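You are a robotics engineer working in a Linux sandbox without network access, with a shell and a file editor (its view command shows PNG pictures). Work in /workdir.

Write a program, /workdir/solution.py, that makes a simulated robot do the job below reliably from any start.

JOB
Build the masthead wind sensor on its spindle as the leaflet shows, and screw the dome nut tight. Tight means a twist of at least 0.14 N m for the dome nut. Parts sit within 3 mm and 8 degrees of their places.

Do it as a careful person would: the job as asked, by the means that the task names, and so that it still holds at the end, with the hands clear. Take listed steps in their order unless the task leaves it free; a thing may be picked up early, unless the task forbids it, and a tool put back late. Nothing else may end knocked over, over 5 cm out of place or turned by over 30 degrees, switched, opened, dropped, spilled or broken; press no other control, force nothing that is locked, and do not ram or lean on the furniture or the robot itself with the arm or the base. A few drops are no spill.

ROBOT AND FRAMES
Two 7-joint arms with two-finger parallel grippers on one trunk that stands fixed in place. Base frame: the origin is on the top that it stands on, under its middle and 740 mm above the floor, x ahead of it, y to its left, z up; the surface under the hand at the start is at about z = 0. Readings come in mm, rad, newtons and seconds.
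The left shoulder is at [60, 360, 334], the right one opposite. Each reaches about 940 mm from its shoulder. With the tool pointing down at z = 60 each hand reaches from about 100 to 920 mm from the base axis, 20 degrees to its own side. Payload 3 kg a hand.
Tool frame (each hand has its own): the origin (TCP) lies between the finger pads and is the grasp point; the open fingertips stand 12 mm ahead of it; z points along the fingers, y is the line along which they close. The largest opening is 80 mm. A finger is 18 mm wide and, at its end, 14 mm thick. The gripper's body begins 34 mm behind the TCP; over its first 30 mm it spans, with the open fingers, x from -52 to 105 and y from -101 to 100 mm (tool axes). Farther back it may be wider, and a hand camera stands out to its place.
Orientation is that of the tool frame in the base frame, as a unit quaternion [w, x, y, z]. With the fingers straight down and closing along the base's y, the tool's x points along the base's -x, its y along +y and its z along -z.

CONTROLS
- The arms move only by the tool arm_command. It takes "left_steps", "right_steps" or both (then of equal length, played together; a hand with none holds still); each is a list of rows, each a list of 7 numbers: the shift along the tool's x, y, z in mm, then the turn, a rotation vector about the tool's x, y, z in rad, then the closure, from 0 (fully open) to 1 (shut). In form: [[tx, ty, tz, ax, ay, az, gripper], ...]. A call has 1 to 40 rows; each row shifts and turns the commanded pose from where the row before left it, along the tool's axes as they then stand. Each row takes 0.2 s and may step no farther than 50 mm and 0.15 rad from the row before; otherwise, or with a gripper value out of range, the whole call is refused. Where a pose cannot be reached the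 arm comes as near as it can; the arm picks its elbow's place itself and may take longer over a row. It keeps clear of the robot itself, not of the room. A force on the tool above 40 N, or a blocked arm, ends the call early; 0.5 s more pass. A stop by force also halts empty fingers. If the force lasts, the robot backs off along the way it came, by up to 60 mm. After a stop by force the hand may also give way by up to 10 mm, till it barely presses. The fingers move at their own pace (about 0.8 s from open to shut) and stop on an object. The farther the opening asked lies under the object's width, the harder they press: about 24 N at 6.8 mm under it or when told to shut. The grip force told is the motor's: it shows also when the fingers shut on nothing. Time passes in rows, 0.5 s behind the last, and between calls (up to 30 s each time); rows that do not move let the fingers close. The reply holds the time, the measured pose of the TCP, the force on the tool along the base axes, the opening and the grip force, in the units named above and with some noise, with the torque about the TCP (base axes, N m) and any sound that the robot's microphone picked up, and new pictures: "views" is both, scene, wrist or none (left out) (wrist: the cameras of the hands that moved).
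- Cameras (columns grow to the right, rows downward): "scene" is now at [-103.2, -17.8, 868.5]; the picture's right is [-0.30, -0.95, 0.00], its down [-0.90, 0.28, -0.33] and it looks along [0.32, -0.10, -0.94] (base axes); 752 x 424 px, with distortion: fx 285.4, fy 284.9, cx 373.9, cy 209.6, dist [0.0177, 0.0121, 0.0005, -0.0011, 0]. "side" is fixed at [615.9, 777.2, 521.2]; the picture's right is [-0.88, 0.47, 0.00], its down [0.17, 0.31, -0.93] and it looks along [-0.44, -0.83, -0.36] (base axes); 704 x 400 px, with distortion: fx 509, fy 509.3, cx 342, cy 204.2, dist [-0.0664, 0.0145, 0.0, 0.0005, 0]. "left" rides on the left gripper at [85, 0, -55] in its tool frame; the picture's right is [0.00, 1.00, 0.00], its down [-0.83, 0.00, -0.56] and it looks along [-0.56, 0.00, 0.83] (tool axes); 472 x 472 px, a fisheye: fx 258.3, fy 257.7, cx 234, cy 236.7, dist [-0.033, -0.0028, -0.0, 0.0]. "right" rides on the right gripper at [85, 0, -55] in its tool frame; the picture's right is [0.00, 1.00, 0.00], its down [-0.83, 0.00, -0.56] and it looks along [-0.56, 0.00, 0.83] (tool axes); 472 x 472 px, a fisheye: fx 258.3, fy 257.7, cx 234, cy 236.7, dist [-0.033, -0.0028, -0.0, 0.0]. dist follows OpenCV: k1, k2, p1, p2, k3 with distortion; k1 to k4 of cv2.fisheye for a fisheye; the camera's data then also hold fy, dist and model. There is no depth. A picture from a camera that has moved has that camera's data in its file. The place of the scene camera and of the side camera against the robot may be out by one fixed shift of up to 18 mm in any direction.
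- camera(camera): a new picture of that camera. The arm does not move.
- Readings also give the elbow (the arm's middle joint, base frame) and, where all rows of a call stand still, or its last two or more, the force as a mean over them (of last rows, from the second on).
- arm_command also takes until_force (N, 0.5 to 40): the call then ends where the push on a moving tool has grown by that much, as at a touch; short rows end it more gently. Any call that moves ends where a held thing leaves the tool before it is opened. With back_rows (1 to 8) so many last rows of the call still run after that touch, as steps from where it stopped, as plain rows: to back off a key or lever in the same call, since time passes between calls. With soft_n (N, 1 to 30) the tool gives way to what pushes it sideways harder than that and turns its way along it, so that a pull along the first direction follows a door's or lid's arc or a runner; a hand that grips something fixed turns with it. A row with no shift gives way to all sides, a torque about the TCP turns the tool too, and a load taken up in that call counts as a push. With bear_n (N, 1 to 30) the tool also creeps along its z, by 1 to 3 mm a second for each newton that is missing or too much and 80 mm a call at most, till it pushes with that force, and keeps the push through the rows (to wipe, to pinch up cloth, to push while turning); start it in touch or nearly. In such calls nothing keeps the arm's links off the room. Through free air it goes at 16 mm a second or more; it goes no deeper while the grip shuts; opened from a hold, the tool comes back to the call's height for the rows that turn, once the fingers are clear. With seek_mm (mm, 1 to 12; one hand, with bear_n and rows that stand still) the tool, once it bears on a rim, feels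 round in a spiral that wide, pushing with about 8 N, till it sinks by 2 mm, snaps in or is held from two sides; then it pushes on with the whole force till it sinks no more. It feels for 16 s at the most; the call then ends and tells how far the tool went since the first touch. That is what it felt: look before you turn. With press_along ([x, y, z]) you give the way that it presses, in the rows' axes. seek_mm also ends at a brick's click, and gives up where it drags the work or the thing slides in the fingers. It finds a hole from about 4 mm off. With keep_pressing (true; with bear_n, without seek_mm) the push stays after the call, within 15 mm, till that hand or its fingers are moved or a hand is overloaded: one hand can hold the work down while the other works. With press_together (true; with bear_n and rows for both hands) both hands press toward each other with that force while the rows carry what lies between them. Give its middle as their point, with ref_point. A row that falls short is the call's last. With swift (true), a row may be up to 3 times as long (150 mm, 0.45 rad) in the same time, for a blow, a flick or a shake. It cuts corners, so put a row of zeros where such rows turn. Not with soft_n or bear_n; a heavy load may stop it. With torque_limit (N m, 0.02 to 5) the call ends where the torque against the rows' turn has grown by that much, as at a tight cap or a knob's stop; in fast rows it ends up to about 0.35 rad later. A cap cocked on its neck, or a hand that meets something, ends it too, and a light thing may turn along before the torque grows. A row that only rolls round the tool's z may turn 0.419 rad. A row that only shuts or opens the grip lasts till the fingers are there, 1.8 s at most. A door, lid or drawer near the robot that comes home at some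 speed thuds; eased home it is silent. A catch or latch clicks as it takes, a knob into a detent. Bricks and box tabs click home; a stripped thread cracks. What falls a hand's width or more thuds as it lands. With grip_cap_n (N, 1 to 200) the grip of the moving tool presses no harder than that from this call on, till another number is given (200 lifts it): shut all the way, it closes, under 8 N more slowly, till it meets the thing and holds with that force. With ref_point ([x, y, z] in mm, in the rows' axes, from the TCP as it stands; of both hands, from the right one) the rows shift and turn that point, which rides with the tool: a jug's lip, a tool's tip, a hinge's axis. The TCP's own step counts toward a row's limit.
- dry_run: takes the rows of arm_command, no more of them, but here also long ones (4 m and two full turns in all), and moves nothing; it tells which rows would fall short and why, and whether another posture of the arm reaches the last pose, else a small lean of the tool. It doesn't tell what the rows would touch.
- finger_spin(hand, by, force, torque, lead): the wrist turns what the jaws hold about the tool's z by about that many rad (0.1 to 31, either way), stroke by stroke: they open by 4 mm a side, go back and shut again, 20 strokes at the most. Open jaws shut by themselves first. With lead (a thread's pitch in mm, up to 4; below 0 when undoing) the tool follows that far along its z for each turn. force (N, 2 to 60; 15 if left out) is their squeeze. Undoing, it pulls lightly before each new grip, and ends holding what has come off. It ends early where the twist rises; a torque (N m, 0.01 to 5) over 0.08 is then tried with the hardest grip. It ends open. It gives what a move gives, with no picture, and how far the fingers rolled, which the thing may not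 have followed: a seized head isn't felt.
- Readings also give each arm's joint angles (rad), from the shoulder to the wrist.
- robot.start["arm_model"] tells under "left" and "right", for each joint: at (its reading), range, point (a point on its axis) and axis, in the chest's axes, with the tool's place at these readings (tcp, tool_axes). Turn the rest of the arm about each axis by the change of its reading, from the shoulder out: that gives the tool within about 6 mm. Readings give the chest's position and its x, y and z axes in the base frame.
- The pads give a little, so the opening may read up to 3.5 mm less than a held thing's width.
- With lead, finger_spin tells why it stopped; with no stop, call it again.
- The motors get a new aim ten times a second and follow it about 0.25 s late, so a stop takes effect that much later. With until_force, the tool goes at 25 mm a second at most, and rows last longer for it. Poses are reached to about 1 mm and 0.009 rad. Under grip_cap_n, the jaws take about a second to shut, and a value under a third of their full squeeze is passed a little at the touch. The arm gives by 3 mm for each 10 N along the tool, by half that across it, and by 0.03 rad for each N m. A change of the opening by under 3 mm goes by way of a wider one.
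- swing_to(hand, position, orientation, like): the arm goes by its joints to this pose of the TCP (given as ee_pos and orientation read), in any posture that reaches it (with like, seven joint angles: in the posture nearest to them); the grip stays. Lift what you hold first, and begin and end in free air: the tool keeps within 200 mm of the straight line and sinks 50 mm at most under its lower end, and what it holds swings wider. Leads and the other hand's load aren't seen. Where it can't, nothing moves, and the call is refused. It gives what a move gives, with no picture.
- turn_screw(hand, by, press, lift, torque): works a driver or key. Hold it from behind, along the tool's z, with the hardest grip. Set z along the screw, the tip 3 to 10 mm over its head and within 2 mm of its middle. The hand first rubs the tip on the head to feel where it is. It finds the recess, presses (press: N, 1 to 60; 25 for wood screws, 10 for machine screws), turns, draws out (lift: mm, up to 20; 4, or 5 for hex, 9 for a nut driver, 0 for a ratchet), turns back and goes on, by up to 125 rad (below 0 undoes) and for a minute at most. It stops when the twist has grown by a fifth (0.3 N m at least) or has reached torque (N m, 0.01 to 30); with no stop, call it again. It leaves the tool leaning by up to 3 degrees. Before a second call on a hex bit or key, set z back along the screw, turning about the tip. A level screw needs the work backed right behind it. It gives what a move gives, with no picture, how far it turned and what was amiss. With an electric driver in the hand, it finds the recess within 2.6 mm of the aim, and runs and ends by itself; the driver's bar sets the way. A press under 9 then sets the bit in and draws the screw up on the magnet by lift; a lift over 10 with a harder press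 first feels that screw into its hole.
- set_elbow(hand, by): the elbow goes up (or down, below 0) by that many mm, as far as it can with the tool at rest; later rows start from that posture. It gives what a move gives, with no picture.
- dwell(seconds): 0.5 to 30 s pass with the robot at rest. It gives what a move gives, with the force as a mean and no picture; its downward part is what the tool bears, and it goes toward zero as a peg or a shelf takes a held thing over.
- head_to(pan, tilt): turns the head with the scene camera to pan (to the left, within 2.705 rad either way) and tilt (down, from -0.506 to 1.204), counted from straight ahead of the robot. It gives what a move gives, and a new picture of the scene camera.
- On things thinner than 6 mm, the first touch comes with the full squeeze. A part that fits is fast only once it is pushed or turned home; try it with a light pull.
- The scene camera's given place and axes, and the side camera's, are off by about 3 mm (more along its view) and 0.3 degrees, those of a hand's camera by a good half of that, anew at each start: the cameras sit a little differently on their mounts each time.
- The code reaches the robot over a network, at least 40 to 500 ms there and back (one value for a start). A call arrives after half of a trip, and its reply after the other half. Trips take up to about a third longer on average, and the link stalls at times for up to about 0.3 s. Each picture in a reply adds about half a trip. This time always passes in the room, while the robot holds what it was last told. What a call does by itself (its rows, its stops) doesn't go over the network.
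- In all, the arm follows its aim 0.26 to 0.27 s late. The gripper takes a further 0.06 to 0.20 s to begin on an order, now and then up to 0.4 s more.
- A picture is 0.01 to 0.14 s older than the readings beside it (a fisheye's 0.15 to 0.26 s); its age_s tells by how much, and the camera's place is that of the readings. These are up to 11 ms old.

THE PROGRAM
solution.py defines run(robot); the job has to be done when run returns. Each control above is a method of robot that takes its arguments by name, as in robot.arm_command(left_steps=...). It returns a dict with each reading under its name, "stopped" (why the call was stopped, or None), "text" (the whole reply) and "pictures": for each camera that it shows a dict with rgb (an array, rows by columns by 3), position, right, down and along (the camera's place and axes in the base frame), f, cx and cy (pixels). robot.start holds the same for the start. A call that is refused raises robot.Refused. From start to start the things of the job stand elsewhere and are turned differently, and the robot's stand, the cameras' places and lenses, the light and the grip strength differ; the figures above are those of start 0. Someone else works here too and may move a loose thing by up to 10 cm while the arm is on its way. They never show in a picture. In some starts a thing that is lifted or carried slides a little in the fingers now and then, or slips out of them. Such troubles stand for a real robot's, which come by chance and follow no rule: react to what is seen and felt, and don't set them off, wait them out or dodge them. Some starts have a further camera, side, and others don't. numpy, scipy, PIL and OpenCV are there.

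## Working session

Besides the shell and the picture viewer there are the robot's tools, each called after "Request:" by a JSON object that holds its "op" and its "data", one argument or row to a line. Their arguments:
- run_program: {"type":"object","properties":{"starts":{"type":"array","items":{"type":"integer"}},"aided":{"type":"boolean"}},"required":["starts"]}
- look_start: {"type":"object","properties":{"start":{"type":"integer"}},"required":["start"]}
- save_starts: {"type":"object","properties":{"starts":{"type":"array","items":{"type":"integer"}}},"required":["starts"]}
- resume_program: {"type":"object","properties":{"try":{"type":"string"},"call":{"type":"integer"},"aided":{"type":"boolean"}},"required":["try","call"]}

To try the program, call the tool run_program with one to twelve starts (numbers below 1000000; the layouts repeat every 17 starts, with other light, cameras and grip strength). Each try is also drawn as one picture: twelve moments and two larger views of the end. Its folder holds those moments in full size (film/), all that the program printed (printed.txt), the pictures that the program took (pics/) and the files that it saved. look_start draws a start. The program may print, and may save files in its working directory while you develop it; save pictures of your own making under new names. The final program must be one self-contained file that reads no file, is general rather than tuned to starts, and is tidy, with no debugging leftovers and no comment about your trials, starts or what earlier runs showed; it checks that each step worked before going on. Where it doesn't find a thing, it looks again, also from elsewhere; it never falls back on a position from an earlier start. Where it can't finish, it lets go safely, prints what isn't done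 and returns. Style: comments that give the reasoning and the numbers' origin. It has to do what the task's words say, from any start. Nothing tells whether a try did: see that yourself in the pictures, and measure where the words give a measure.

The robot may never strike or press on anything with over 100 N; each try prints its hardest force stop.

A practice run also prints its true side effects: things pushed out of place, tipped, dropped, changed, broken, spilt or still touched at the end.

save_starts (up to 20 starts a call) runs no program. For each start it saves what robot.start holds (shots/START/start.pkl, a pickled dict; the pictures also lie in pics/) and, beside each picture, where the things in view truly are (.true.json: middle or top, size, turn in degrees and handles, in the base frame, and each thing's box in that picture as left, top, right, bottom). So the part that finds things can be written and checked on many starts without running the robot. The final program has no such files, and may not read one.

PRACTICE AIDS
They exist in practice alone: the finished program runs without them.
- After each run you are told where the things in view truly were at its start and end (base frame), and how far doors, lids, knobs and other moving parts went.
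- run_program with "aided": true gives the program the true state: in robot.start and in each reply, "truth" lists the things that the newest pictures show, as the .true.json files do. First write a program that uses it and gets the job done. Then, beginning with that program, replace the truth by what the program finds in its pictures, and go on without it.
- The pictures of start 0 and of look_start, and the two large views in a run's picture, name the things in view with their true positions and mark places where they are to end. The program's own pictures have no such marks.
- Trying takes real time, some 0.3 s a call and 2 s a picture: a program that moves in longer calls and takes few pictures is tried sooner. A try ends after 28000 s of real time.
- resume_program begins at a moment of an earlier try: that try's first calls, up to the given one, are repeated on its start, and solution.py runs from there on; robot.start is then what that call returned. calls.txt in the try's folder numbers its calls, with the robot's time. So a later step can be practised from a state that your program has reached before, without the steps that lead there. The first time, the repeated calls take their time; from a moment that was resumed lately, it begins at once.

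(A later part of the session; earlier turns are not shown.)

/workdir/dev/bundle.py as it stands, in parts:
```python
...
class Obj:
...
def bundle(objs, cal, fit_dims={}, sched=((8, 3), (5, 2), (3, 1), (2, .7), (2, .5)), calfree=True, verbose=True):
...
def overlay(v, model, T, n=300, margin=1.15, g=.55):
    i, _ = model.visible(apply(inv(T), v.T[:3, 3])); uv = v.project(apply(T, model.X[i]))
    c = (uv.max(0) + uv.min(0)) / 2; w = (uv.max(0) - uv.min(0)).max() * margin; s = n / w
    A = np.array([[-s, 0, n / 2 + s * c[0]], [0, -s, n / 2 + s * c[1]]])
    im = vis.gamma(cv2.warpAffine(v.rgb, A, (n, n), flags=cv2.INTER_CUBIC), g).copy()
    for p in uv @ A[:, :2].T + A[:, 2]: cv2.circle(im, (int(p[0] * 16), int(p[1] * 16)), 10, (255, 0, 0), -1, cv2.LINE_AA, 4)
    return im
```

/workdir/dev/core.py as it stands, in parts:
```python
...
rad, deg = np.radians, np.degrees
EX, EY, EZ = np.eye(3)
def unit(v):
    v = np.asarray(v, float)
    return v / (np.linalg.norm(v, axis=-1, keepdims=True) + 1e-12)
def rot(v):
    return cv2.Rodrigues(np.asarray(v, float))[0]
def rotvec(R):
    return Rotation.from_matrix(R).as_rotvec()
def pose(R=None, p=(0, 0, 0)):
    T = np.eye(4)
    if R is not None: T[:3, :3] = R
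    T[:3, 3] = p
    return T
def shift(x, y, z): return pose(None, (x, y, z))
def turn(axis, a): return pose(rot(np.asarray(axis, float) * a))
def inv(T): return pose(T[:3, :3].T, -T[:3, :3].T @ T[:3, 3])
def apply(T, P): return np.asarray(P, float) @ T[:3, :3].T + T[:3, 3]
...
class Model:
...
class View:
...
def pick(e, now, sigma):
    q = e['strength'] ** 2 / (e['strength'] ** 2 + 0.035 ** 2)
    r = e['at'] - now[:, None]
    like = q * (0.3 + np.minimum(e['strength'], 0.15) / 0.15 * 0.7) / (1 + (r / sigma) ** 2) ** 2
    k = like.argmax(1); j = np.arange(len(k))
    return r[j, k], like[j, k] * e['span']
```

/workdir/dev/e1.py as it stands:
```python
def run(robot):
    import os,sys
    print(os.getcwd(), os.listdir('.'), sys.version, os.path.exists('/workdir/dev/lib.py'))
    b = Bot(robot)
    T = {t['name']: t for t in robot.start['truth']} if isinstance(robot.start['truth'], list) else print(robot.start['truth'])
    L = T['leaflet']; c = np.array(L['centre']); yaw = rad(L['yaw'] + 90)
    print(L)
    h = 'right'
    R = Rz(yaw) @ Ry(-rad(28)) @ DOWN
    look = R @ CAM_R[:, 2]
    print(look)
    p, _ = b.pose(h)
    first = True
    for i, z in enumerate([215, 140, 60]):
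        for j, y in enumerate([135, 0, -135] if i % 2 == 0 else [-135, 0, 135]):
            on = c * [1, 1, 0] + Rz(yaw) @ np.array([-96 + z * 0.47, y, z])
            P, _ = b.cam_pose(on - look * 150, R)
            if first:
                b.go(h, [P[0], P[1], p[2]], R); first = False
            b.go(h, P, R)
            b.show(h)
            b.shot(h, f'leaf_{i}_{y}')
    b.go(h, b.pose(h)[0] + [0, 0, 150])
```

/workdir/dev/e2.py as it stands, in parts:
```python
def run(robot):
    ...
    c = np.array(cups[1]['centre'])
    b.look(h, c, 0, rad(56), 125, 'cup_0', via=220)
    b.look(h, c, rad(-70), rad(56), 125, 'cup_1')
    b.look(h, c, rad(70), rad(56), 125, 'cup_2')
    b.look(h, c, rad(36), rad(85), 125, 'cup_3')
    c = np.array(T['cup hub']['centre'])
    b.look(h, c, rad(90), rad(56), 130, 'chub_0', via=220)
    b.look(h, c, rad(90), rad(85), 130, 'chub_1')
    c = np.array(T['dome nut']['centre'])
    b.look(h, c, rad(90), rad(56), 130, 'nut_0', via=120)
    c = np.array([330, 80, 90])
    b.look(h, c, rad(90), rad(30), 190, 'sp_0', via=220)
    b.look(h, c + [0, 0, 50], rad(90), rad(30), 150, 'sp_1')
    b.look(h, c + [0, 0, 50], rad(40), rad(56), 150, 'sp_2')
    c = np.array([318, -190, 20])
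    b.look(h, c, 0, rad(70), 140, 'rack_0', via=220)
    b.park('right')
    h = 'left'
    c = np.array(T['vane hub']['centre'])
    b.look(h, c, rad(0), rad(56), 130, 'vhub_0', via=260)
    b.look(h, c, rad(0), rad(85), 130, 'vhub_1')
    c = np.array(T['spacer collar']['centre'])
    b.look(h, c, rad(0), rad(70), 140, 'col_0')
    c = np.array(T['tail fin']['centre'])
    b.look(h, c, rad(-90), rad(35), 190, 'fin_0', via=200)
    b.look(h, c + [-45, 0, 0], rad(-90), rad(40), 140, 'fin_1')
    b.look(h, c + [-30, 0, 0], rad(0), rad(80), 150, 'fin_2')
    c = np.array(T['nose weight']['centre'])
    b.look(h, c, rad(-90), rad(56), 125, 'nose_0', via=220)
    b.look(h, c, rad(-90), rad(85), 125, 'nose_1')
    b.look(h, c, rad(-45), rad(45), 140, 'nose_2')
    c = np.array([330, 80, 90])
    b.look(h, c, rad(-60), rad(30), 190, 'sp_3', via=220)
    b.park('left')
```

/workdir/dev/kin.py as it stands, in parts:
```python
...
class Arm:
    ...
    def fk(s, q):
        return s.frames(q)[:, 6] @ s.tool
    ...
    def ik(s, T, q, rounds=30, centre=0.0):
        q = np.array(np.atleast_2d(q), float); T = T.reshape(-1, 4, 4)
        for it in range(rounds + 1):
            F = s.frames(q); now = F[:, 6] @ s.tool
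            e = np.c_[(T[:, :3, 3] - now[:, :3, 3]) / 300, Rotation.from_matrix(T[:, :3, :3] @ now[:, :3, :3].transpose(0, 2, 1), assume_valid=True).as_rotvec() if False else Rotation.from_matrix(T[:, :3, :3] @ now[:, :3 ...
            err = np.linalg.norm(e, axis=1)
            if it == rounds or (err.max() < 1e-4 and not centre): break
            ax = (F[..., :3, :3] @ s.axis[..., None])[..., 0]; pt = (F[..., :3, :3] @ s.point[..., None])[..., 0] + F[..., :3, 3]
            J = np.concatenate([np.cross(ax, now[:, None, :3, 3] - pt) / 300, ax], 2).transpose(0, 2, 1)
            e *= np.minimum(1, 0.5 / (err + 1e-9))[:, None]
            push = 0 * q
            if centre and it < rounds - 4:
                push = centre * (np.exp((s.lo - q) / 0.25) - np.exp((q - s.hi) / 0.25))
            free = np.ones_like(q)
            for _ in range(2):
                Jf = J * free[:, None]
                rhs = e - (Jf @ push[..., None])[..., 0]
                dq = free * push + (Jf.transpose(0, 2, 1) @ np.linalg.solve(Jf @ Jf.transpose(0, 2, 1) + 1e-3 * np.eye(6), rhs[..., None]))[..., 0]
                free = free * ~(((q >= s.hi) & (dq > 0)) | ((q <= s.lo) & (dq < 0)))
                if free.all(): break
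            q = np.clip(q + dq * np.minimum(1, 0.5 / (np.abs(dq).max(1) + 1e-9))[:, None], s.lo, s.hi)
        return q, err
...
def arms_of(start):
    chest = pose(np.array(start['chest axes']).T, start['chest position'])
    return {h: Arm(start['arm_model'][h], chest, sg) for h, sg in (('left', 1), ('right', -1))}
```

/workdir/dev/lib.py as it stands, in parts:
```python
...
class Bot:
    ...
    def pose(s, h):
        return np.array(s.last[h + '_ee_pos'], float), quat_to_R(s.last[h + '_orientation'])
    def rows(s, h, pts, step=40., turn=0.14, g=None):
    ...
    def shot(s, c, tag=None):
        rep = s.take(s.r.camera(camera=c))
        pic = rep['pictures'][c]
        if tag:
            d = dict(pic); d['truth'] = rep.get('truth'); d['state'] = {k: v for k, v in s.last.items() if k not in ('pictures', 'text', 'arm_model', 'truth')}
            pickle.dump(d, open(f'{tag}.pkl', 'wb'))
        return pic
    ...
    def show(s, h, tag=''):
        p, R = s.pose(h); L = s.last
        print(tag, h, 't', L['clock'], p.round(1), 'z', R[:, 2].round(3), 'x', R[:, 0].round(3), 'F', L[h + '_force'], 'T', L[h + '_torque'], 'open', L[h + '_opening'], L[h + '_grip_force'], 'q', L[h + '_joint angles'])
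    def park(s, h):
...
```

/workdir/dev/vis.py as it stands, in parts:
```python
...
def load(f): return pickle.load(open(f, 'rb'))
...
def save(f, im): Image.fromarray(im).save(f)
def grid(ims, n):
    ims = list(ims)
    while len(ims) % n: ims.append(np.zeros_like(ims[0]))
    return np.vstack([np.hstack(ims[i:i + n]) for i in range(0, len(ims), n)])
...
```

```bash
cd /workdir
python3 - <<'EOF'
s=open('dev/kin.py').read()
s=s.replace("Rotation.from_matrix(T[:, :3, :3] @ now[:, :3, :3].transpose(0, 2, 1), assume_valid=True).as_rotvec() if False else Rotation.from_matrix(T[:, :3, :3] @ now[:, :3, :3].transpose(0, 2, 1)).as_rotvec()","rotvec(T[:, :3, :3] @ now[:, :3, :3].transpose(0, 2, 1))")
open('dev/kin.py','w').write(s)
EOF
cat > dev/plan.py <<'EOF'
from core import *
from kin import *
from scipy.spatial import cKDTree
import heapq
DOWN = np.diag([-1., 1., -1., 1.])
CAMERA = pose(np.array([[0, 1, 0], [-0.8268, 0, -0.5624], [-0.5624, 0, 0.8268]]).T, (85, 0, -55))

def hand_boxes(opening):
    w = opening / 2
    b = [((-19, 19), (-103, 103), (-107, -34)), ((-53, -19), (-16, 16), (-83, -42)), ((73, 110), (-14, 14), (-88, -49)),
         ((19, 50), (-5, 5), (-97, -79)), ((50, 80), (-5, 5), (-86, -68)), ((-44, 44), (-44, 44), (-160, -92)), ((-20, 20), (-103, 103), (-150, -107))]
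    for s in (1, -1):
        b += [((-9, 9), (s * w, s * (w + 14)), (-9, 12)), ((-10, 10), (s * (w + 8), s * (w + 21)), (-16, -4)), ((-10.5, 10.5), (s * (w + 12), s * (w + 27)), (-34, -14))]
    b = np.array(b, float)
    return b.mean(2), np.abs(b[..., 1] - b[..., 0]) / 2
CORNERS = np.array([[x, y, z] for x in (-1, 1) for y in (-1, 1) for z in (-1, 1)])
HAND_BALLS = np.array([(0, y, -72, 46) for y in (-75, -25, 25, 75)] + [(0, y, -12, 30) for y in (-45, 0, 45)] + [(90, 0, -68, 26), (45, 0, -85, 20), (-36, 0, -62, 30), (0, 70, -125, 30), (0, -70, -125, 30)], float)

def box_cloud(x, y, z, step):
    g = [np.linspace(a, b, max(2, int(np.ceil((b - a) / step)) + 1)) for a, b in (x, y, z)]
    P = np.stack(np.meshgrid(*g, indexing='ij'), -1)
    inner = np.zeros(P.shape[:3], bool); inner[1:-1, 1:-1, 1:-1] = True
    return P[~inner]
def tube_cloud(a, b, r, step):
    a, b = np.asarray(a, float), np.asarray(b, float); d = unit(b - a); u = unit(np.cross(d, EY if abs(d[1]) < .9 else EX)); v = np.cross(d, u)
    def ring(r):
        t = np.linspace(0, 2 * np.pi, max(4, int(np.ceil(2 * np.pi * r / step))), endpoint=False)
        return r * (np.cos(t)[:, None] * u + np.sin(t)[:, None] * v)
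    out = [ring(r) + c for c in np.linspace(a, b, max(2, int(np.ceil(np.linalg.norm(b - a) / step)) + 1))]
    out += [ring(k) + c for k in np.arange(r - step, 0, -step) for c in (a, b)]
    return np.vstack(out)

class Room:
    def __init__(s):
        s.things = {}; s.cache = {}
        s.put('stand', np.vstack([tube_cloud((0, 0, 0), (0, 0, 50), 54, 10), tube_cloud((0, 0, 50), (0, 0, 95), 40, 12), box_cloud((-118, 72), (-29, 29), (92, 120), 10),
                                  tube_cloud((-10, 0, 118), (-140, 0, 800), 20, 20)]), 8)
        s.put('head', tube_cloud((-90, 0, 780), (-90, 0, 1000), 130, 40), 20)
        for sg in (1, -1):
            s.put(f'foot{sg}', np.vstack([tube_cloud((60, sg * 360, 0), (60, sg * 360, 140), 76, 14), box_cloud((-95, 60), (sg * 360 - 96, sg * 360 + 96), (0, 60), 20),
                                          tube_cloud((60, sg * 360, 140), (60, sg * 360, 230), 58, 16)]), 6)
    def put(s, name, points, margin):
        s.things[name] = (np.asarray(points, float), margin); s.cache = {}
    def drop(s, name):
        s.things.pop(name, None); s.cache = {}
    def cloud(s, skip=()):
        key = tuple(sorted(skip))
        if key not in s.cache:
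            use = [v for k, v in s.things.items() if k not in skip]
            P = np.vstack([p for p, m in use]); M = np.concatenate([np.full(len(p), float(m)) for p, m in use])
            s.cache[key] = P, M, cKDTree(P)
        return s.cache[key]
    def hand_gap(s, T, opening, skip=(), far=40.):
        P, M, _ = s.cloud(skip); c, h = hand_boxes(opening); T = T.reshape(-1, 4, 4)
        corners = (c[:, None] + h[:, None] * CORNERS).reshape(-1, 3)
        low = T[:, 2, :3] @ corners.T + T[:, 2, 3:]
        gap = np.minimum(far, (low - np.where(corners[:, 2] > -20, -2, 3)).min(1))
        mid = T[:, :3, 3] - 70 * T[:, :3, 2]
        for a in range(0, len(T), 200):
            m = mid[a:a + 200]
            i, j = np.nonzero((m * m).sum(1)[:, None] + (P * P).sum(1) - 2 * m @ P.T < (135 + far) ** 2)
            if not len(i): continue
            L = np.einsum('nk,nkj->nj', P[j] - T[a + i, :3, 3], T[a + i, :3, :3]).astype(np.float32)
            best = np.full(len(i), 1e3, np.float32)
            for cc, hh in zip(c.astype(np.float32), h.astype(np.float32)):
                x, y, z = (np.abs(L - cc) - hh).T
                d = np.sqrt(np.maximum(x, 0) ** 2 + np.maximum(y, 0) ** 2 + np.maximum(z, 0) ** 2) + np.minimum(np.maximum(np.maximum(x, y), z), 0)
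                best = np.minimum(best, d)
            np.minimum.at(gap, a + i, best - M[j])
        return gap
    def ball_gap(s, C, r, skip=()):
        P, M, tree = s.cloud(skip)
        d, j = tree.query(C.reshape(-1, 3), distance_upper_bound=130)
        d = (d - np.append(M, 0)[j]).reshape(C.shape[:-1])
        return (np.minimum(d, C[..., 2]) - r).min(-1)

class Hand:
    def __init__(s, name, arm):
        s.name, s.arm, s.side = name, arm, 1 if name == 'left' else -1
        s.closure, s.load, s.cal = 0., None, np.zeros(6)
        s.seeds = np.array([[a, b, c, d, e, 1.2, f] for a, b, c, d in ((0.5, 0.2, 0.2, 2.3), (1.3, 0.6, -0.8, 2.3), (-0.3, 0.6, 1.0, 2.3), (-0.6, -0.8, 1.5, 2.5), (1.8, -0.8, -1.5, 2.5))
                            for e, f in ((0, -0.8), (1.3, -2.3), (-1.3, 0.8))])
    def balls(s, q):
        T = s.arm.fk(q)
        own = HAND_BALLS[:, :3] @ T[:, :3, :3].transpose(0, 2, 1) + T[:, None, :3, 3]
        return np.concatenate([s.arm.balls(q), own], 1), np.r_[s.arm.radius, HAND_BALLS[:, 3]]

class Mover:
    def __init__(s, robot):
        s.robot, s.room, s.rng = robot, Room(), np.random.default_rng(0)
        s.hands = {n: Hand(n, a) for n, a in arms_of(robot.start).items()}
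        s.left, s.right = s.hands['left'], s.hands['right']; s.left.other, s.right.other = s.right, s.left
        s.note(robot.start)
    def note(s, reply):
        s.reply = reply
        for n, h in s.hands.items():
            if n + '_ee_pos' not in reply: continue
            w, x, y, z = reply[n + '_orientation']
            h.T = pose(Rotation.from_quat([x, y, z, w]).as_matrix(), reply[n + '_ee_pos'])
            h.q, h.opening, h.force = np.array(reply[n + '_joint angles']), reply[n + '_opening'], np.array(reply[n + '_force'])
        return reply
    def arm_gap(s, h, q, other=True):
        C, r = h.balls(q); n = len(h.arm.radius)
        gap = s.room.ball_gap(C[:, 2:n], r[2:n] + 6, (f'foot{h.side}',))
        gap = np.minimum(gap, s.room.ball_gap(C[:, 8:n], r[8:n]))
        d = np.linalg.norm(C[:, 12:, None] - C[:, None, :4], axis=-1) - r[12:, None] - r[:4]
        gap = np.minimum(gap, d.min((1, 2)) - 5)
        gap = np.minimum(gap, np.minimum(np.minimum(C[..., 0] + 330, 860 - np.abs(C[..., 1])) - r, 800 - C[..., 0] - r).min(1))
        if other is not False:
            D, rd = h.other.balls(h.other.q if other is True else other)
            gap = np.minimum(gap, (np.linalg.norm(C[:, :, None] - D[:, None], axis=-1) - r[:, None] - rd).min((1, 2)) - 15)
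        return gap
    def gap(s, h, q, skip=()):
        T = h.arm.fk(q)
        gap = np.minimum(s.arm_gap(h, q), s.room.hand_gap(T, h.opening, skip, 15.))
        if h.load is not None:
            gap = np.minimum(gap, s.room.ball_gap(h.load @ T[:, :3, :3].transpose(0, 2, 1) + T[:, None, :3, 3], 3., skip))
        return gap
    def postures(s, h, T, other=True):
        """best posture for each pose: q, cost (inf where none)"""
        T = T.reshape(-1, 4, 4); seeds = np.vstack([h.q, h.seeds]); n = len(seeds)
        q, err = h.arm.ik(np.repeat(T, n, 0), np.tile(seeds, (len(T), 1)), 28, 0.4)
        margin = h.arm.margin(q); cost = np.full(len(q), np.inf)
        ok = np.flatnonzero((err < 2e-3) & (margin > 0.12) & (q[:, 3] > 0.75))
        if len(ok):
            gap = s.arm_gap(h, q[ok], other); elbow = h.arm.balls(q[ok])[:, 5:7, 2].mean(1)
            c = 0.25 * np.abs(q[ok] - h.q).max(1) + 4 * np.maximum(0, 0.4 - margin[ok]) + np.maximum(0, 30 - gap) / 30 + np.maximum(0, 560 - elbow) / 250
            cost[ok] = np.where(gap > 3, c, np.inf)
        k = cost.reshape(-1, n).argmin(1) + n * np.arange(len(T))
        return q[k], cost[k]
    def follow(s, h, q, poses):
        """postures that rows through these poses lead to, or None"""
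        out = [q]; T = h.arm.fk(q)[0]
        for goal in poses:
            w = rotvec(T[:3, :3].T @ goal[:3, :3]); d = goal[:3, 3] - T[:3, 3]
            n = int(max(np.linalg.norm(d) / 12, np.linalg.norm(w) / 0.07)) + 1
            for a in np.arange(1, n + 1) / n:
                q1, err = h.arm.ik(pose(T[:3, :3] @ rot(w * a), T[:3, 3] + a * d), out[-1], 4)
                if err[0] > 3e-3 or h.arm.margin(q1[0]) < 0.04 or np.abs(q1[0] - out[-1]).max() > 0.35: return None
                out.append(q1[0])
            T = goal
        return np.array(out)
    def free(s, h, qa, qb, ends, want=10.):
        n = int(np.abs(qb - qa).max() / 0.035) + 2
        q = np.linspace(qa, qb, n)
        return s.clear_along(h, q, ends, want)
    def clear_along(s, h, q, ends, want=10.):
        for part in (q[2::5], q):
            if not len(part): continue
            p = h.arm.fk(part)[:, :3, 3]
            need = np.min([np.minimum(want, g - 1 + 0.1 * np.linalg.norm(p - e, axis=1)) for e, g in ends], 0)
            if (s.gap(h, part) < need).any(): return False
        return True
    def route(s, h, goal):
        ends = [(h.arm.fk(q)[0, :3, 3], min(10., s.gap(h, q)[0])) for q in (h.q, goal)]
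        nodes = [h.q, goal]; known = {}
        for attempt in range(5):
            if attempt == 1:
                for q in (h.q, goal):
                    T = h.arm.fk(q)[0]
                    for up in (60, 140, 240, 340):
                        for G in (shift(0, 0, up) @ T, T @ shift(0, 0, -up)):
                            q1, err = h.arm.ik(G, q, 15)
                            if err[0] < 1e-2: nodes.append(q1[0])
            elif attempt > 1:
                base = np.array(nodes); a, b = s.rng.integers(len(base), size=(2, 60 * attempt)); f = s.rng.random((len(a), 1))
                q = np.clip(base[a] * f + base[b] * (1 - f) + s.rng.normal(0, 0.12 * attempt, (len(a), 7)), h.arm.lo + .15, h.arm.hi - .15)
                nodes += list(q[(s.gap(h, q) > 12) & (h.arm.fk(q)[:, 2, 2] < 0.3)][:12 * attempt])
            Q = np.array(nodes); P = h.arm.fk(Q)[:, :3, 3]
            cost = np.linalg.norm(Q[:, None] - Q, axis=2) + np.linalg.norm(P[:, None] - P, axis=2) / 150 + 0.3
            for _ in range(40 * attempt + 1):
                heap, done = [(0., [0])], set()
                while heap and heap[0][1][-1] != 1:
                    c, path = heapq.heappop(heap); i = path[-1]
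                    if i in done: continue
                    done.add(i)
                    for j in range(len(Q)):
                        if j not in done and known.get((min(i, j), max(i, j)), True): heapq.heappush(heap, (c + cost[i, j], path + [j]))
                if not heap: break
                path = heap[0][1]
                for i, j in zip(path, path[1:]):
                    key = (min(i, j), max(i, j))
                    if key not in known: known[key] = s.free(h, Q[i], Q[j], ends)
                    if not known[key]: break
                else:
                    return Q[path]
        return None
    def swing(s, h, q, T=None):
        T = h.arm.fk(q)[0] if T is None else T
        x, y, z, w = Rotation.from_matrix(T[:3, :3]).as_quat()
        return s.note(s.robot.swing_to(hand=h.name, position=T[:3, 3].tolist(), orientation=[w, x, y, z], like=np.asarray(q).tolist()))
    def travel(s, h, goal, T=None):
        path = s.route(h, goal)
        if path is None: return False
        for k, (a, b) in enumerate(zip(path, path[1:])):
            n = int(np.abs(b - a).max() / 1.2) + 1
            for i in range(1, n + 1):
                t0 = s.reply['clock']; q = a + (b - a) * i / n
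                r = s.swing(h, q, T if (i == n and k == len(path) - 2) else None)
                print('  swing', h.name, 'dt', round(r['clock'] - t0, 1), 'dq', np.abs(h.q - q).max().round(3), 'dp', (h.T[:3, 3] - h.arm.fk(q)[0, :3, 3]).round(1), r['stopped'] or '')
        return True
    def rows(s, h, poses, speed=40., turn_by=0.14):
        T, out = h.T, []
        for goal in poses:
            w = rotvec(T[:3, :3].T @ goal[:3, :3]); d = goal[:3, 3] - T[:3, 3]
            n = int(max(np.linalg.norm(d) / speed, np.linalg.norm(w) / turn_by)) + 1
            out += [[*((T[:3, :3] @ rot(w * i / n)).T @ d / n).tolist(), *(w / n).tolist(), h.closure] for i in range(n)]
            T = goal
        return out
    def command(s, h, rows, **k):
        for i in range(0, len(rows), 40):
            r = s.note(s.robot.arm_command(**{h.name + '_steps': rows[i:i + 40], 'views': 'none', **k}))
            if r['stopped']: break
        return r
    def move(s, h, *poses, speed=40., **k):
        return s.command(h, s.rows(h, poses, speed), **k)
    def grip(s, h, opening, **k):
        h.closure = float(np.clip(1 - opening / 80, 0, 1))
        return s.command(h, [[0.] * 6 + [h.closure]], **k)
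    def park(s, h):
        T = shift(330, h.side * 600, 400) @ turn(EZ, h.side * rad(35)) @ DOWN
        q, c = s.postures(h, T)
        return s.travel(h, q[0], T)

def eye_pose(P, az, el, dist, roll=0.):
    look = np.array([np.cos(az) * np.cos(el), np.sin(az) * np.cos(el), -np.sin(el)])
    right = np.array([-np.sin(az), np.cos(az), 0.])
    return pose(np.stack([right, np.cross(look, right), look], 1), P - dist * look) @ turn(EZ, roll) @ inv(CAMERA)
EOF
cat > dev/aid.py <<'EOF'
from plan import *
import pickle
def truth_room(m, truth):
    T = {t['name']: t for t in truth}; f = np.array(T['tail fin']['centre'], float)
    B = np.array([f[0] + 2, f[1] - 292, 0])
    m.room.put('base', B + np.vstack([box_cloud((-42, 42), (-50, 50), (0, 6), 5), tube_cloud((0, 0, 5), (0, 0, 63), 19.5, 5), tube_cloud((0, 0, 63), (0, 0, 149), 4, 3)]), 2)
    m.room.put('racks', B + np.vstack([box_cloud((-73, -48), (207, 310), (0, 24), 5), box_cloud((-33, -8), (-352, -188), (0, 24), 5)]), 2)
    L = T['leaflet']; TL = shift(*L['centre'][:2], 0) @ turn(EZ, rad(L['yaw'] + 90))
    P = box_cloud((0, 10), (-210, 210), (0, 265), 14); P[:, 0] += -97 + P[:, 2] * 0.47
    m.room.put('leaflet', apply(TL, np.vstack([P, box_cloud((-60, 97), (-180, 180), (0, 10), 30)])), 10)
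    for i, t in enumerate(truth):
        if t['name'] == 'leaflet': continue
        x, y, z = t['size']
        if t['tilt'] > 45: y, z = z, y
        if t['name'] == 'cup arm': z = 30
        m.room.put(t['name'] + (str(i) if t['name'] == 'cup arm' else ''), apply(shift(*t['centre']) @ turn(EZ, rad(t['yaw'])), box_cloud((-x / 2, x / 2), (-y / 2, y / 2), (-z / 2, z / 2), 6)), 2)
    return B
def shot(m, h, tag):
    r = m.note(m.robot.camera(camera=h.name)); d = dict(r['pictures'][h.name]); d['truth'] = r.get('truth'); d['hand'] = h.name
    d['state'] = {k: v for k, v in r.items() if k not in ('pictures', 'text', 'truth')}
    pickle.dump(d, open(tag + '.pkl', 'wb')); return d
def show(m, h, tag=''):
    r = m.reply
    print(tag, h.name, 't', r['clock'], h.T[:3, 3].round(1), 'F', h.force, 'Tq', r[h.name + '_torque'], 'open', h.opening, r[h.name + '_grip_force'], r['stopped'] or '')
EOF
cat > solution.py <<'EOF'
import sys; sys.path.insert(0, '/workdir/dev')
from aid import *
import time
def run(robot):
    m = Mover(robot); truth = robot.start['truth']; B = truth_room(m, truth)
    things = {'base': (B + [0, 0, 60], 180)}
    for i, t in enumerate(truth):
        if t['name'] in ('vane hub', 'nose weight', 'dome nut', 'tail fin', 'cup hub', 'spacer collar'): things[t['name'].replace(' ', '')] = (np.array(t['centre'], float), 135 if t['name'] != 'tail fin' else 170)
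    things['cup'] = (np.array([t for t in truth if t['name'] == 'cup arm'][0]['centre'], float), 135)
    m.park(m.right)
    for h, names in ((m.left, ['base', 'vanehub', 'tailfin', 'noseweight', 'cup']), (m.right, ['base', 'vanehub', 'cup', 'domenut', 'cuphub'])):
        for name in names:
            P, d = things[name]
            c = [(az, el, d * k, roll) for az in range(-180, 180, 45) for el, k, roll in ((25, 1.25, 0), (45, 1, 0), (75, 1, 0), (35, 1.2, 180))]
            T = np.array([eye_pose(P, rad(a), rad(e), dd, rad(r)) for a, e, dd, r in c]); t0 = time.time()
            ok = np.flatnonzero(m.room.hand_gap(T, 80) > 8); q, cost = m.postures(h, T[ok]); ok = ok[cost < 3]
            print(name, len(ok), 'of', len(c), time.time() - t0)
            ok = ok[np.linspace(0, len(ok) - 1, min(len(ok), 7 if name == 'base' else 4)).round().astype(int)]
            for k in ok:
                q, cost = m.postures(h, T[k]); t0 = time.time()
                if not m.travel(h, q[0], T[k]): print('no route'); continue
                if name == 'base':
                    for it in range(3):
                        m.move(h, T[k]); E = inv(T[k]) @ h.T; print('    fix', E[:3, 3].round(2), deg(rotvec(E[:3, :3])).round(2))
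                else: m.command(h, [[0.] * 7])
                print(c[k], time.time() - t0); shot(m, h, f'{name}_{h.name}_{k}')
        m.park(h)
EOF
```

```text
(no output)
```

Request:
{"op": "run_program", "data": {
  "starts": [3],
  "aided": true
}}

```text
start 3: the program crashed; ended at 10 s after 7 calls; force stops 0; side effects: none; picture: runs/005_start3/film.png
truly, at the start (base frame, mm): vane hub middle [312.0, 202.0, 15.0], turned 174.0 degrees; spacer collar middle [321.0, 304.0, 8.0], turned 101.0 degrees; cup hub middle [272.0, -36.0, 15.0], turned -82.0 degrees; tail fin middle [318.0, 372.0, 34.0], turned 0.0 degrees; nose weight middle [393.0, 231.0, 7.0], turned 167.0 degrees; cup arm middle [208.0, 122.0, 7.0], turned 59.0 degrees; cup arm middle [72.0, -133.0, 7.0], turned -114.0 degrees; cup arm middle [445.0, 12.0, 7.0], turned 161.0 degrees; dome nut middle [351.0, -52.0, 11.0], turned -75.0 degrees; leaflet middle [673.0, 57.0, 133.0], turned -93.0 degrees
truly, at the end (base frame, mm): vane hub middle [312.0, 202.0, 15.0], turned 174.0 degrees; spacer collar middle [321.0, 304.0, 8.0], turned 101.0 degrees; cup hub middle [272.0, -36.0, 15.0], turned -82.0 degrees; tail fin middle [318.0, 372.0, 34.0], turned 0.0 degrees; nose weight middle [393.0, 231.0, 7.0], turned 167.0 degrees; cup arm middle [208.0, 122.0, 7.0], turned 59.0 degrees; cup arm middle [72.0, -133.0, 7.0], turned -114.0 degrees; cup arm middle [445.0, 12.0, 7.0], turned 161.0 degrees; dome nut middle [351.0, -52.0, 11.0], turned -75.0 degrees; leaflet middle [673.0, 57.0, 133.0], turned -93.0 degrees
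  swing right dt 2.1 dq 0.034 dp [-0.2 -0.2  0.1] 
base 23 of 32 0.42063355445861816
  swing left dt 2.9 dq 0.022 dp [ 0.3 -0.5 -0.2] 
  swing left dt 2.4 dq 0.007 dp [ 0.3  0.3 -0.2] 
    fix [ 0.07 -0.2   0.22] [ 0.03 -0.19  0.11]
    fix [-0.44  0.2  -0.64] [-0.09  0.29 -0.33]
    fix [0.41 0.1  0.6 ] [0.17 0.18 0.19]
(-180, 25, 225.0, 0) 3.8151872158050537
Traceback (most recent call last):
  File "solution.py", line 21, in run
    if not m.travel(h, q[0], T[k]): print('no route'); continue
           ~~~~~~~~^^^^^^^^^^^^^^^
  File "/workdir/dev/plan.py", line 198, in travel
    t0 = s.reply['clock']; q = a + (b - a) * i / n
         ~~~~~~~^^^^^^^^^
KeyError: 'clock'
```

```bash
cd /workdir; python3 - <<'EOF'
s=open('dev/plan.py').read()
s=s.replace("        s.reply = reply\n","        s.reply = {**getattr(s, 'reply', {}), **reply}\n")
open('dev/plan.py','w').write(s)
s=open('dev/aid.py').read()
s=s.replace("for k, v in r.items() if k not in ('pictures', 'text', 'truth')","for k, v in m.reply.items() if k not in ('pictures', 'text', 'truth', 'arm_model')")
open('dev/aid.py','w').write(s)
s=open('solution.py').read()
s=s.replace("""                if name == 'base':
                    for it in range(3):
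                        m.move(h, T[k]); E = inv(T[k]) @ h.T; print('    fix', E[:3, 3].round(2), deg(rotvec(E[:3, :3])).round(2))
""","""                if name == 'base' and k in ok[:2]:
                    C = T[k]
                    E = inv(C) @ h.T; print('    swung', E[:3, 3].round(2), deg(rotvec(E[:3, :3])).round(2))
                    for dx in (0, 0, 0, .5, .5, -1, 5, -5, 0, 0):
                        m.command(h, [[dx, 0., 0, 0, 0, 0, 0]]); C = C @ shift(dx, 0, 0); E = inv(C) @ h.T; print('    step', dx, E[:3, 3].round(2), deg(rotvec(E[:3, :3])).round(2))
                    m.note(robot.dwell(seconds=2)); E = inv(C) @ h.T; print('    dwell', E[:3, 3].round(2), deg(rotvec(E[:3, :3])).round(2))
""")
open('solution.py','w').write(s)
EOF
```

```text
(no output)
```

Request:
{"op": "run_program", "data": {
  "starts": [3],
  "aided": true
}}

```text
start 3: the program ran to its end; ended at 379 s after 268 calls; force stops 0; side effects: none; picture: runs/006_start3/film.png
truly, at the start (base frame, mm): vane hub middle [312.0, 202.0, 15.0], turned 174.0 degrees; spacer collar middle [321.0, 304.0, 8.0], turned 101.0 degrees; cup hub middle [272.0, -36.0, 15.0], turned -82.0 degrees; tail fin middle [318.0, 372.0, 34.0], turned 0.0 degrees; nose weight middle [393.0, 231.0, 7.0], turned 167.0 degrees; cup arm middle [208.0, 122.0, 7.0], turned 59.0 degrees; cup arm middle [72.0, -133.0, 7.0], turned -114.0 degrees; cup arm middle [445.0, 12.0, 7.0], turned 161.0 degrees; dome nut middle [351.0, -52.0, 11.0], turned -75.0 degrees; leaflet middle [673.0, 57.0, 133.0], turned -93.0 degrees
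truly, at the end (base frame, mm): vane hub middle [312.0, 202.0, 15.0], turned 174.0 degrees; spacer collar middle [321.0, 304.0, 8.0], turned 101.0 degrees; cup hub middle [272.0, -36.0, 15.0], turned -82.0 degrees; tail fin middle [318.0, 372.0, 34.0], turned 0.0 degrees; nose weight middle [393.0, 231.0, 7.0], turned 167.0 degrees; cup arm middle [208.0, 122.0, 7.0], turned 59.0 degrees; cup arm middle [72.0, -133.0, 7.0], turned -114.0 degrees; cup arm middle [445.0, 12.0, 7.0], turned 161.0 degrees; dome nut middle [351.0, -52.0, 11.0], turned -75.0 degrees
) 9.783139944076538
cup 10 of 32 0.16598033905029297
  swing right dt 1.5 dq 0.002 dp [-0.1 -0.   0. ] 
  swing right dt 2.0 dq 0.016 dp [ 0.  -0.4 -0.5] 
(-180, 45, 135, 0) 7.330995559692383
  swing right dt 1.9 dq 0.006 dp [-0.3  0.2 -0.1] 
  swing right dt 1.7 dq 0.025 dp [-0.4  0.4  0.3] 
(-90, 25, 168.75, 0) 7.264070272445679
  swing right dt 2.1 dq 0.022 dp [-0.1 -0.1 -0.1] 
  swing right dt 2.2 dq 0.004 dp [-0.1  0.7  0.6] 
  swing right dt 2.2 dq 0.029 dp [-0.3  0.3  0.1] 
  swing right dt 2.0 dq 0.024 dp [-0.1  0.3  0.3] 
  swing right dt 1.9 dq 0.022 dp [ 0.4  0.1 -0.2] 
(45, 45, 135, 0) 20.56267261505127
  swing right dt 2.3 dq 0.007 dp [-0.1 -0.4  0.4] 
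  swing right dt 1.9 dq 0.009 dp [ 0.1 -0.  -0. ] 
  swing right dt 1.3 dq 0.014 dp [-0.3  0.2 -0.1] 
(135, 45, 135, 0) 12.557080268859863
domenut 20 of 32 0.34779977798461914
  swing right dt 2.8 dq 0.015 dp [ 0.2 -0.5  0.2] 
  swing right dt 1.8 dq 0.004 dp [ 0.2 -0.3 -0.2] 
  swing right dt 1.9 dq 0.019 dp [-0.5 -0.2 -0.5] 
(-180, 25, 168.75, 0) 13.382882118225098
  swing right dt 1.5 dq 0.004 dp [ 0.3  0.3 -0.7] 
  swing right dt 1.8 dq 0.008 dp [ 0.3 -0.1 -0.1] 
  swing right dt 1.8 dq 0.021 dp [-0.5  0.5 -0.3] 
(-90, 75, 135, 0) 9.130006790161133
  swing right dt 2.9 dq 0.025 dp [0.1 0.7 0.5] 
  swing right dt 2.5 dq 0.005 dp [ 0.   0.6 -0.2] 
  swing right dt 2.5 dq 0.028 dp [ 0.1 -0.1 -0.1] 
  swing right dt 2.0 dq 0.056 dp [-0.   0.3  0.3] 
  swing right dt 2.1 dq 0.024 dp [0.2 0.3 0.3] 
(45, 45, 135, 0) 23.852521181106567
  swing right dt 2.7 dq 0.026 dp [-0.1 -0.3 -0.4] 
(135, 75, 135, 0) 6.786832094192505
cuphub 15 of 32 0.19398283958435059
  swing right dt 2.8 dq 0.034 dp [ 0.5 -0.5  0.1] 
  swing right dt 2.2 dq 0.104 dp [ 0.2  0.2 -0.1] 
(-180, 45, 135, 0) 11.717991590499878
  swing right dt 1.9 dq 0.078 dp [ 0.5 -0.1  0. ] 
  swing right dt 2.2 dq 0.032 dp [-0.4 -0.7 -0.2] 
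  swing right dt 2.2 dq 0.035 dp [-0.1  0.1  0.2] 
  swing right dt 2.2 dq 0.023 dp [-0.1 -0.1  0.6] 
(-90, 75, 135, 0) 17.5289146900177
  swing right dt 2.9 dq 0.017 dp [-0.2 -0.4 -0.4] 
  swing right dt 2.4 dq 0.018 dp [ 0.2 -0.2 -0.3] 
  swing right dt 2.3 dq 0.111 dp [-0.   0.5  0.2] 
  swing right dt 2.4 dq 0.073 dp [-0.1  0.3 -0.1] 
(45, 25, 168.75, 0) 21.251980543136597
  swing right dt 2.0 dq 0.027 dp [0.1 0.9 0.1] 
  swing right dt 1.7 dq 0.028 dp [-0.6  0.3 -0.2] 
(135, 45, 135, 0) 8.627044439315796
  swing right dt 2.1 dq 0.037 dp [-0.5 -0.9  0.6] 
  swing right dt 1.9 dq 0.011 dp [-0.5  0.1  0.6]
```

```bash
cd /workdir; grep -E "step|swung|dwell" runs/006_start3/printed.txt | head -24; grep -c "no route" runs/006_start3/printed.txt; cat > /tmp/f.py <<'EOF'
import sys, glob; sys.path.insert(0,'dev')
from bundle import *
D='runs/006_start3/'
def V(n): 
    out=[]
    for f in sorted(glob.glob(D+n+'_*.pkl')):
        p=vis.load(f); v=View(p,p['hand']); v.f_=f.split('/')[-1]; out.append(v)
    return out
Y=lambda a:turn(EZ,rad(a))
up=(1,1,0,0,0,1); rnd=(1,1,0,0,0,0)
dims.D['nut'][1].update(h=13,H=18)
dims.D['fin'][1].update(z1=-20,z2=38)
objs=[Obj('vhub',shift(312,202,0)@Y(174),V('vanehub'),up),
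Obj('chub',shift(272,-36,0)@Y(-82),V('cuphub'),up),
Obj('cup',shift(208,122,7)@Y(59)@turn(EY,rad(-14))@turn(EX,rad(88))@shift(-28.7,5.5,-4),V('cup')),
Obj('nose',shift(393,231,7)@Y(167)@turn(EY,rad(16))@shift(-24,0,1.2),V('noseweight')),
Obj('fin',shift(318,372,34)@turn(EY,rad(2))@shift(-57.5,0,-10),V('tailfin')),
Obj('nut',shift(351,-52,0),V('domenut'),rnd),
Obj('base',shift(320,80,0),V('base'),(1,1,1,0,0,0))]
cal={'left':np.zeros(6),'right':np.zeros(6)}
bundle(objs,cal,verbose=False)
rows,x=bundle(objs,cal,{k:list(dims.D[k][1]) for k in dims.D if k!='collar'},sched=[(4,1.5),(3,1),(3,1),(2,.7),(2,.7),(2,.5)])
# per-view residual shift, mm
for e,J,o,v in rows:
    s=np.zeros(2)
    for it in range(10):
        r,w=pick(e,J@x+e['n']@s,.7); s=s+np.linalg.solve(e['n'].T@(e['n']*w[:,None])+np.eye(2)*.1,e['n'].T@(w*r))
    d=np.linalg.norm(o.T[:3,3]-v.T[:3,3]); print(v.f_[:-4],(s*d/258).round(2),end='; ')
ims=[overlay(v,Model(dims.D[o.kind][0](dims.D[o.kind][1])),o.T,250) for o in objs for v in o.views[:(8 if o.kind in('cup',) else 4)] if o.kind in ('cup','nose','fin','nut','chub')]
vis.save('v/a.png',vis.grid(ims,6))
EOF
time python3 /tmp/f.py
```

```text
    swung [ 0.5   0.2  -0.03] [ 0.06 -0.08  0.22]
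    step 0 [0.42 0.2  0.02] [ 0.   -0.19  0.  ]
    step 0 [0.42 0.3  0.02] [ 0.   -0.19  0.  ]
    step 0 [0.42 0.3  0.02] [ 0.   -0.19  0.  ]
    step 0.5 [-0.08  0.2   0.02] [ 0.   -0.19  0.  ]
    step 0.5 [ 0.2   0.   -0.22] [ 0.   -0.19  0.  ]
    step -1 [ 0.43  0.   -0.34] [ 0.   -0.08  0.  ]
    step 5 [-0.47  0.2  -0.11] [-0.08 -0.19  0.14]
    step -5 [-0.37 -0.5   0.26] [ 0.   -0.08  0.  ]
    step 0 [-0.37 -0.3   0.26] [ 0.   -0.19  0.  ]
    step 0 [-0.37 -0.4   0.26] [ 0.   -0.19  0.  ]
    dwell [-0.37 -0.4   0.26] [ 0.   -0.19  0.  ]
    swung [0.02 0.14 0.04] [-0.09 -0.07  0.12]
    step 0 [-0.32  0.21  0.11] [ 0.07 -0.14  0.21]
    step 0 [-0.32  0.21  0.11] [ 0.07 -0.14  0.21]
    step 0 [-0.32  0.21  0.11] [ 0.07 -0.14  0.21]
    step 0.5 [ 0.79  0.   -0.1 ] [ 0.07 -0.14  0.21]
    step 0.5 [ 0.22 -0.07 -0.09] [ 0.07 -0.14  0.21]
    step -1 [-0.56  0.35  0.36] [ 0.07 -0.14  0.21]
    step 5 [-0.37 -0.14 -0.73] [ 0.07 -0.14  0.21]
    step -5 [ 0.13 -0.35  0.22] [ 0.07 -0.14  0.21]
    step 0 [ 0.29 -0.35  0.29] [ 0.07 -0.14  0.21]
    step 0 [ 0.34 -0.42  0.18] [ 0.07 -0.14  0.21]
    dwell [ 0.34 -0.42  0.18] [ 0.07 -0.14  0.21]
0
left [ 0.29 -0.7  -4.65] [-0.36  0.06 -0.01]
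right [-1.25 -0.86 -5.05] [-0.02  0.19 -0.07]
vhub [311.92 202.08   0.  ] [174.6   0.    0. ]
chub [272.49 -35.12   0.  ] [-82.4   0.    0. ]
cup [188.38  98.52   4.62] [ 58.9 -13.5  88.2]
nose [415.36 225.45  15.21] [166.8  16.8   0.6]
fin [259.82 372.17  26.7 ] [0.2 2.4 0.3]
nut [351.48 -51.08   0.  ] [0. 0. 0.]
base [3.1992e+02 8.0630e+01 2.0000e-02] [0. 0. 0.]
vhub {'r': 22.2, 'h': 19.8, 'rb': 7.88, 'H': 29.02, 'bore': 4.34, 's0': 8.08, 's1': 20.13, 'sw': 5.02}
chub {'r': 21.16, 'h': 20.53, 'rb': 8.04, 'H': 29.43, 'bore': 3.89, 's0': 8.22, 's1': 19.81, 'sw': 4.84}
cup {'px': 4.52, 'w': 3.4, 't': 8.06, 'pl': 12.86, 'cx': 43.93, 'cy': 4.33, 'cz': 4.07, 'r': 19.61, 'dep': 17.97, 'ri': 17.68}
nose {'px': 4.52, 'w': 4.1, 't': 7.48, 'pl': 14.96, 'cz': 3.69, 'x0': 26.46, 'r0': 7.56, 'x1': 29.12, 'r': 7.01, 'x2': 40.83, 'r3': 5.2, 'x3': 46.84, 'r4': 1.66, 'x4': 53.5}
fin {'px': 6.16, 'w': 4.23, 't': 6.78, 'xb': 76.48, 'x0': 70.31, 'z0': -2.8, 'x1': 112.77, 'z1': -18.93, 'x2': 121.68, 'z2': 37.43, 'x3': 109.92, 'z3': 8.32, 'th': 1.21}
nut {'r': 18.79, 'h': 13.04, 'r1': 15.52, 'H': 18.83}
base {'a': 42.82, 'b': 50.89, 't': 4.24, 'r': 19.66, 'c0': 0.62, 'z0': 36.88, 'z1': 60.27, 'c': 0.01, 'rs': 4.03, 'z2': 145.95, 'rt': 3.23, 'z3': 149.68}
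vanehub_left_0 [0.   0.11]; vanehub_left_18 [-0.   -0.08]; vanehub_left_30 [ 0.04 -0.02]; vanehub_left_9 [-0.02  0.05]; vanehub_right_0 [-0.33 -0.14]; vanehub_right_18 [1.21 0.53]; vanehub_right_30 [-1.12 -0.15]; vanehub_right_9 [ 0.66 -0.15]; cuphub_right_1 [ 0.05 -0.08]; cuphub_right_10 [-0.03  0.02]; cuphub_right_20 [0.2  0.12]; cuphub_right_29 [0.11 0.01]; cup_left_1 [-0.  -0.1]; cup_left_24 [-0.15 -0.03]; cup_left_30 [0.19 0.12]; cup_left_9 [-0.03  0.12]; cup_right_1 [-0.44  0.09]; cup_right_21 [0.   0.23]; cup_right_29 [-0.35  0.06]; cup_right_8 [-0.05 -0.35]; noseweight_left_0 [-0.05  0.07]; noseweight_left_21 [ 0.02 -0.09]; noseweight_left_30 [-0.07 -0.03]; noseweight_left_9 [-0.02  0.01]; tailfin_left_0 [-0.22  0.19]; tailfin_left_18 [-0.02  0.09]; tailfin_left_30 [0.3  0.21]; tailfin_left_7 [-0.07  0.09]; domenut_right_0 [-0.2   0.33]; domenut_right_10 [ 0.11 -0.1 ]; domenut_right_21 [0.06 0.01]; domenut_right_30 [ 0.16 -0.08]; base_left_0 [0.08 0.  ]; base_left_16 [-0.73 -0.28]; base_left_22 [-0.   -0.34]; base_left_26 [ 0.18 -0.03]; base_left_30 [0.59 0.07]; base_left_5 [0.05 0.08]; base_left_9 [-0.41  0.08]; base_right_0 [-0.38 -0.18]; base_right_10 [ 0.71 -0.44]; base_right_17 [0.3  0.47]; base_right_21 [-0.27  0.61]; base_right_26 [-0.49  0.39]; base_right_30 [-0.36 -0.03]; base_right_5 [ 0.2  -0.37]; 
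real	0m10.547s
user	0m12.978s
sys	0m0.787s
```

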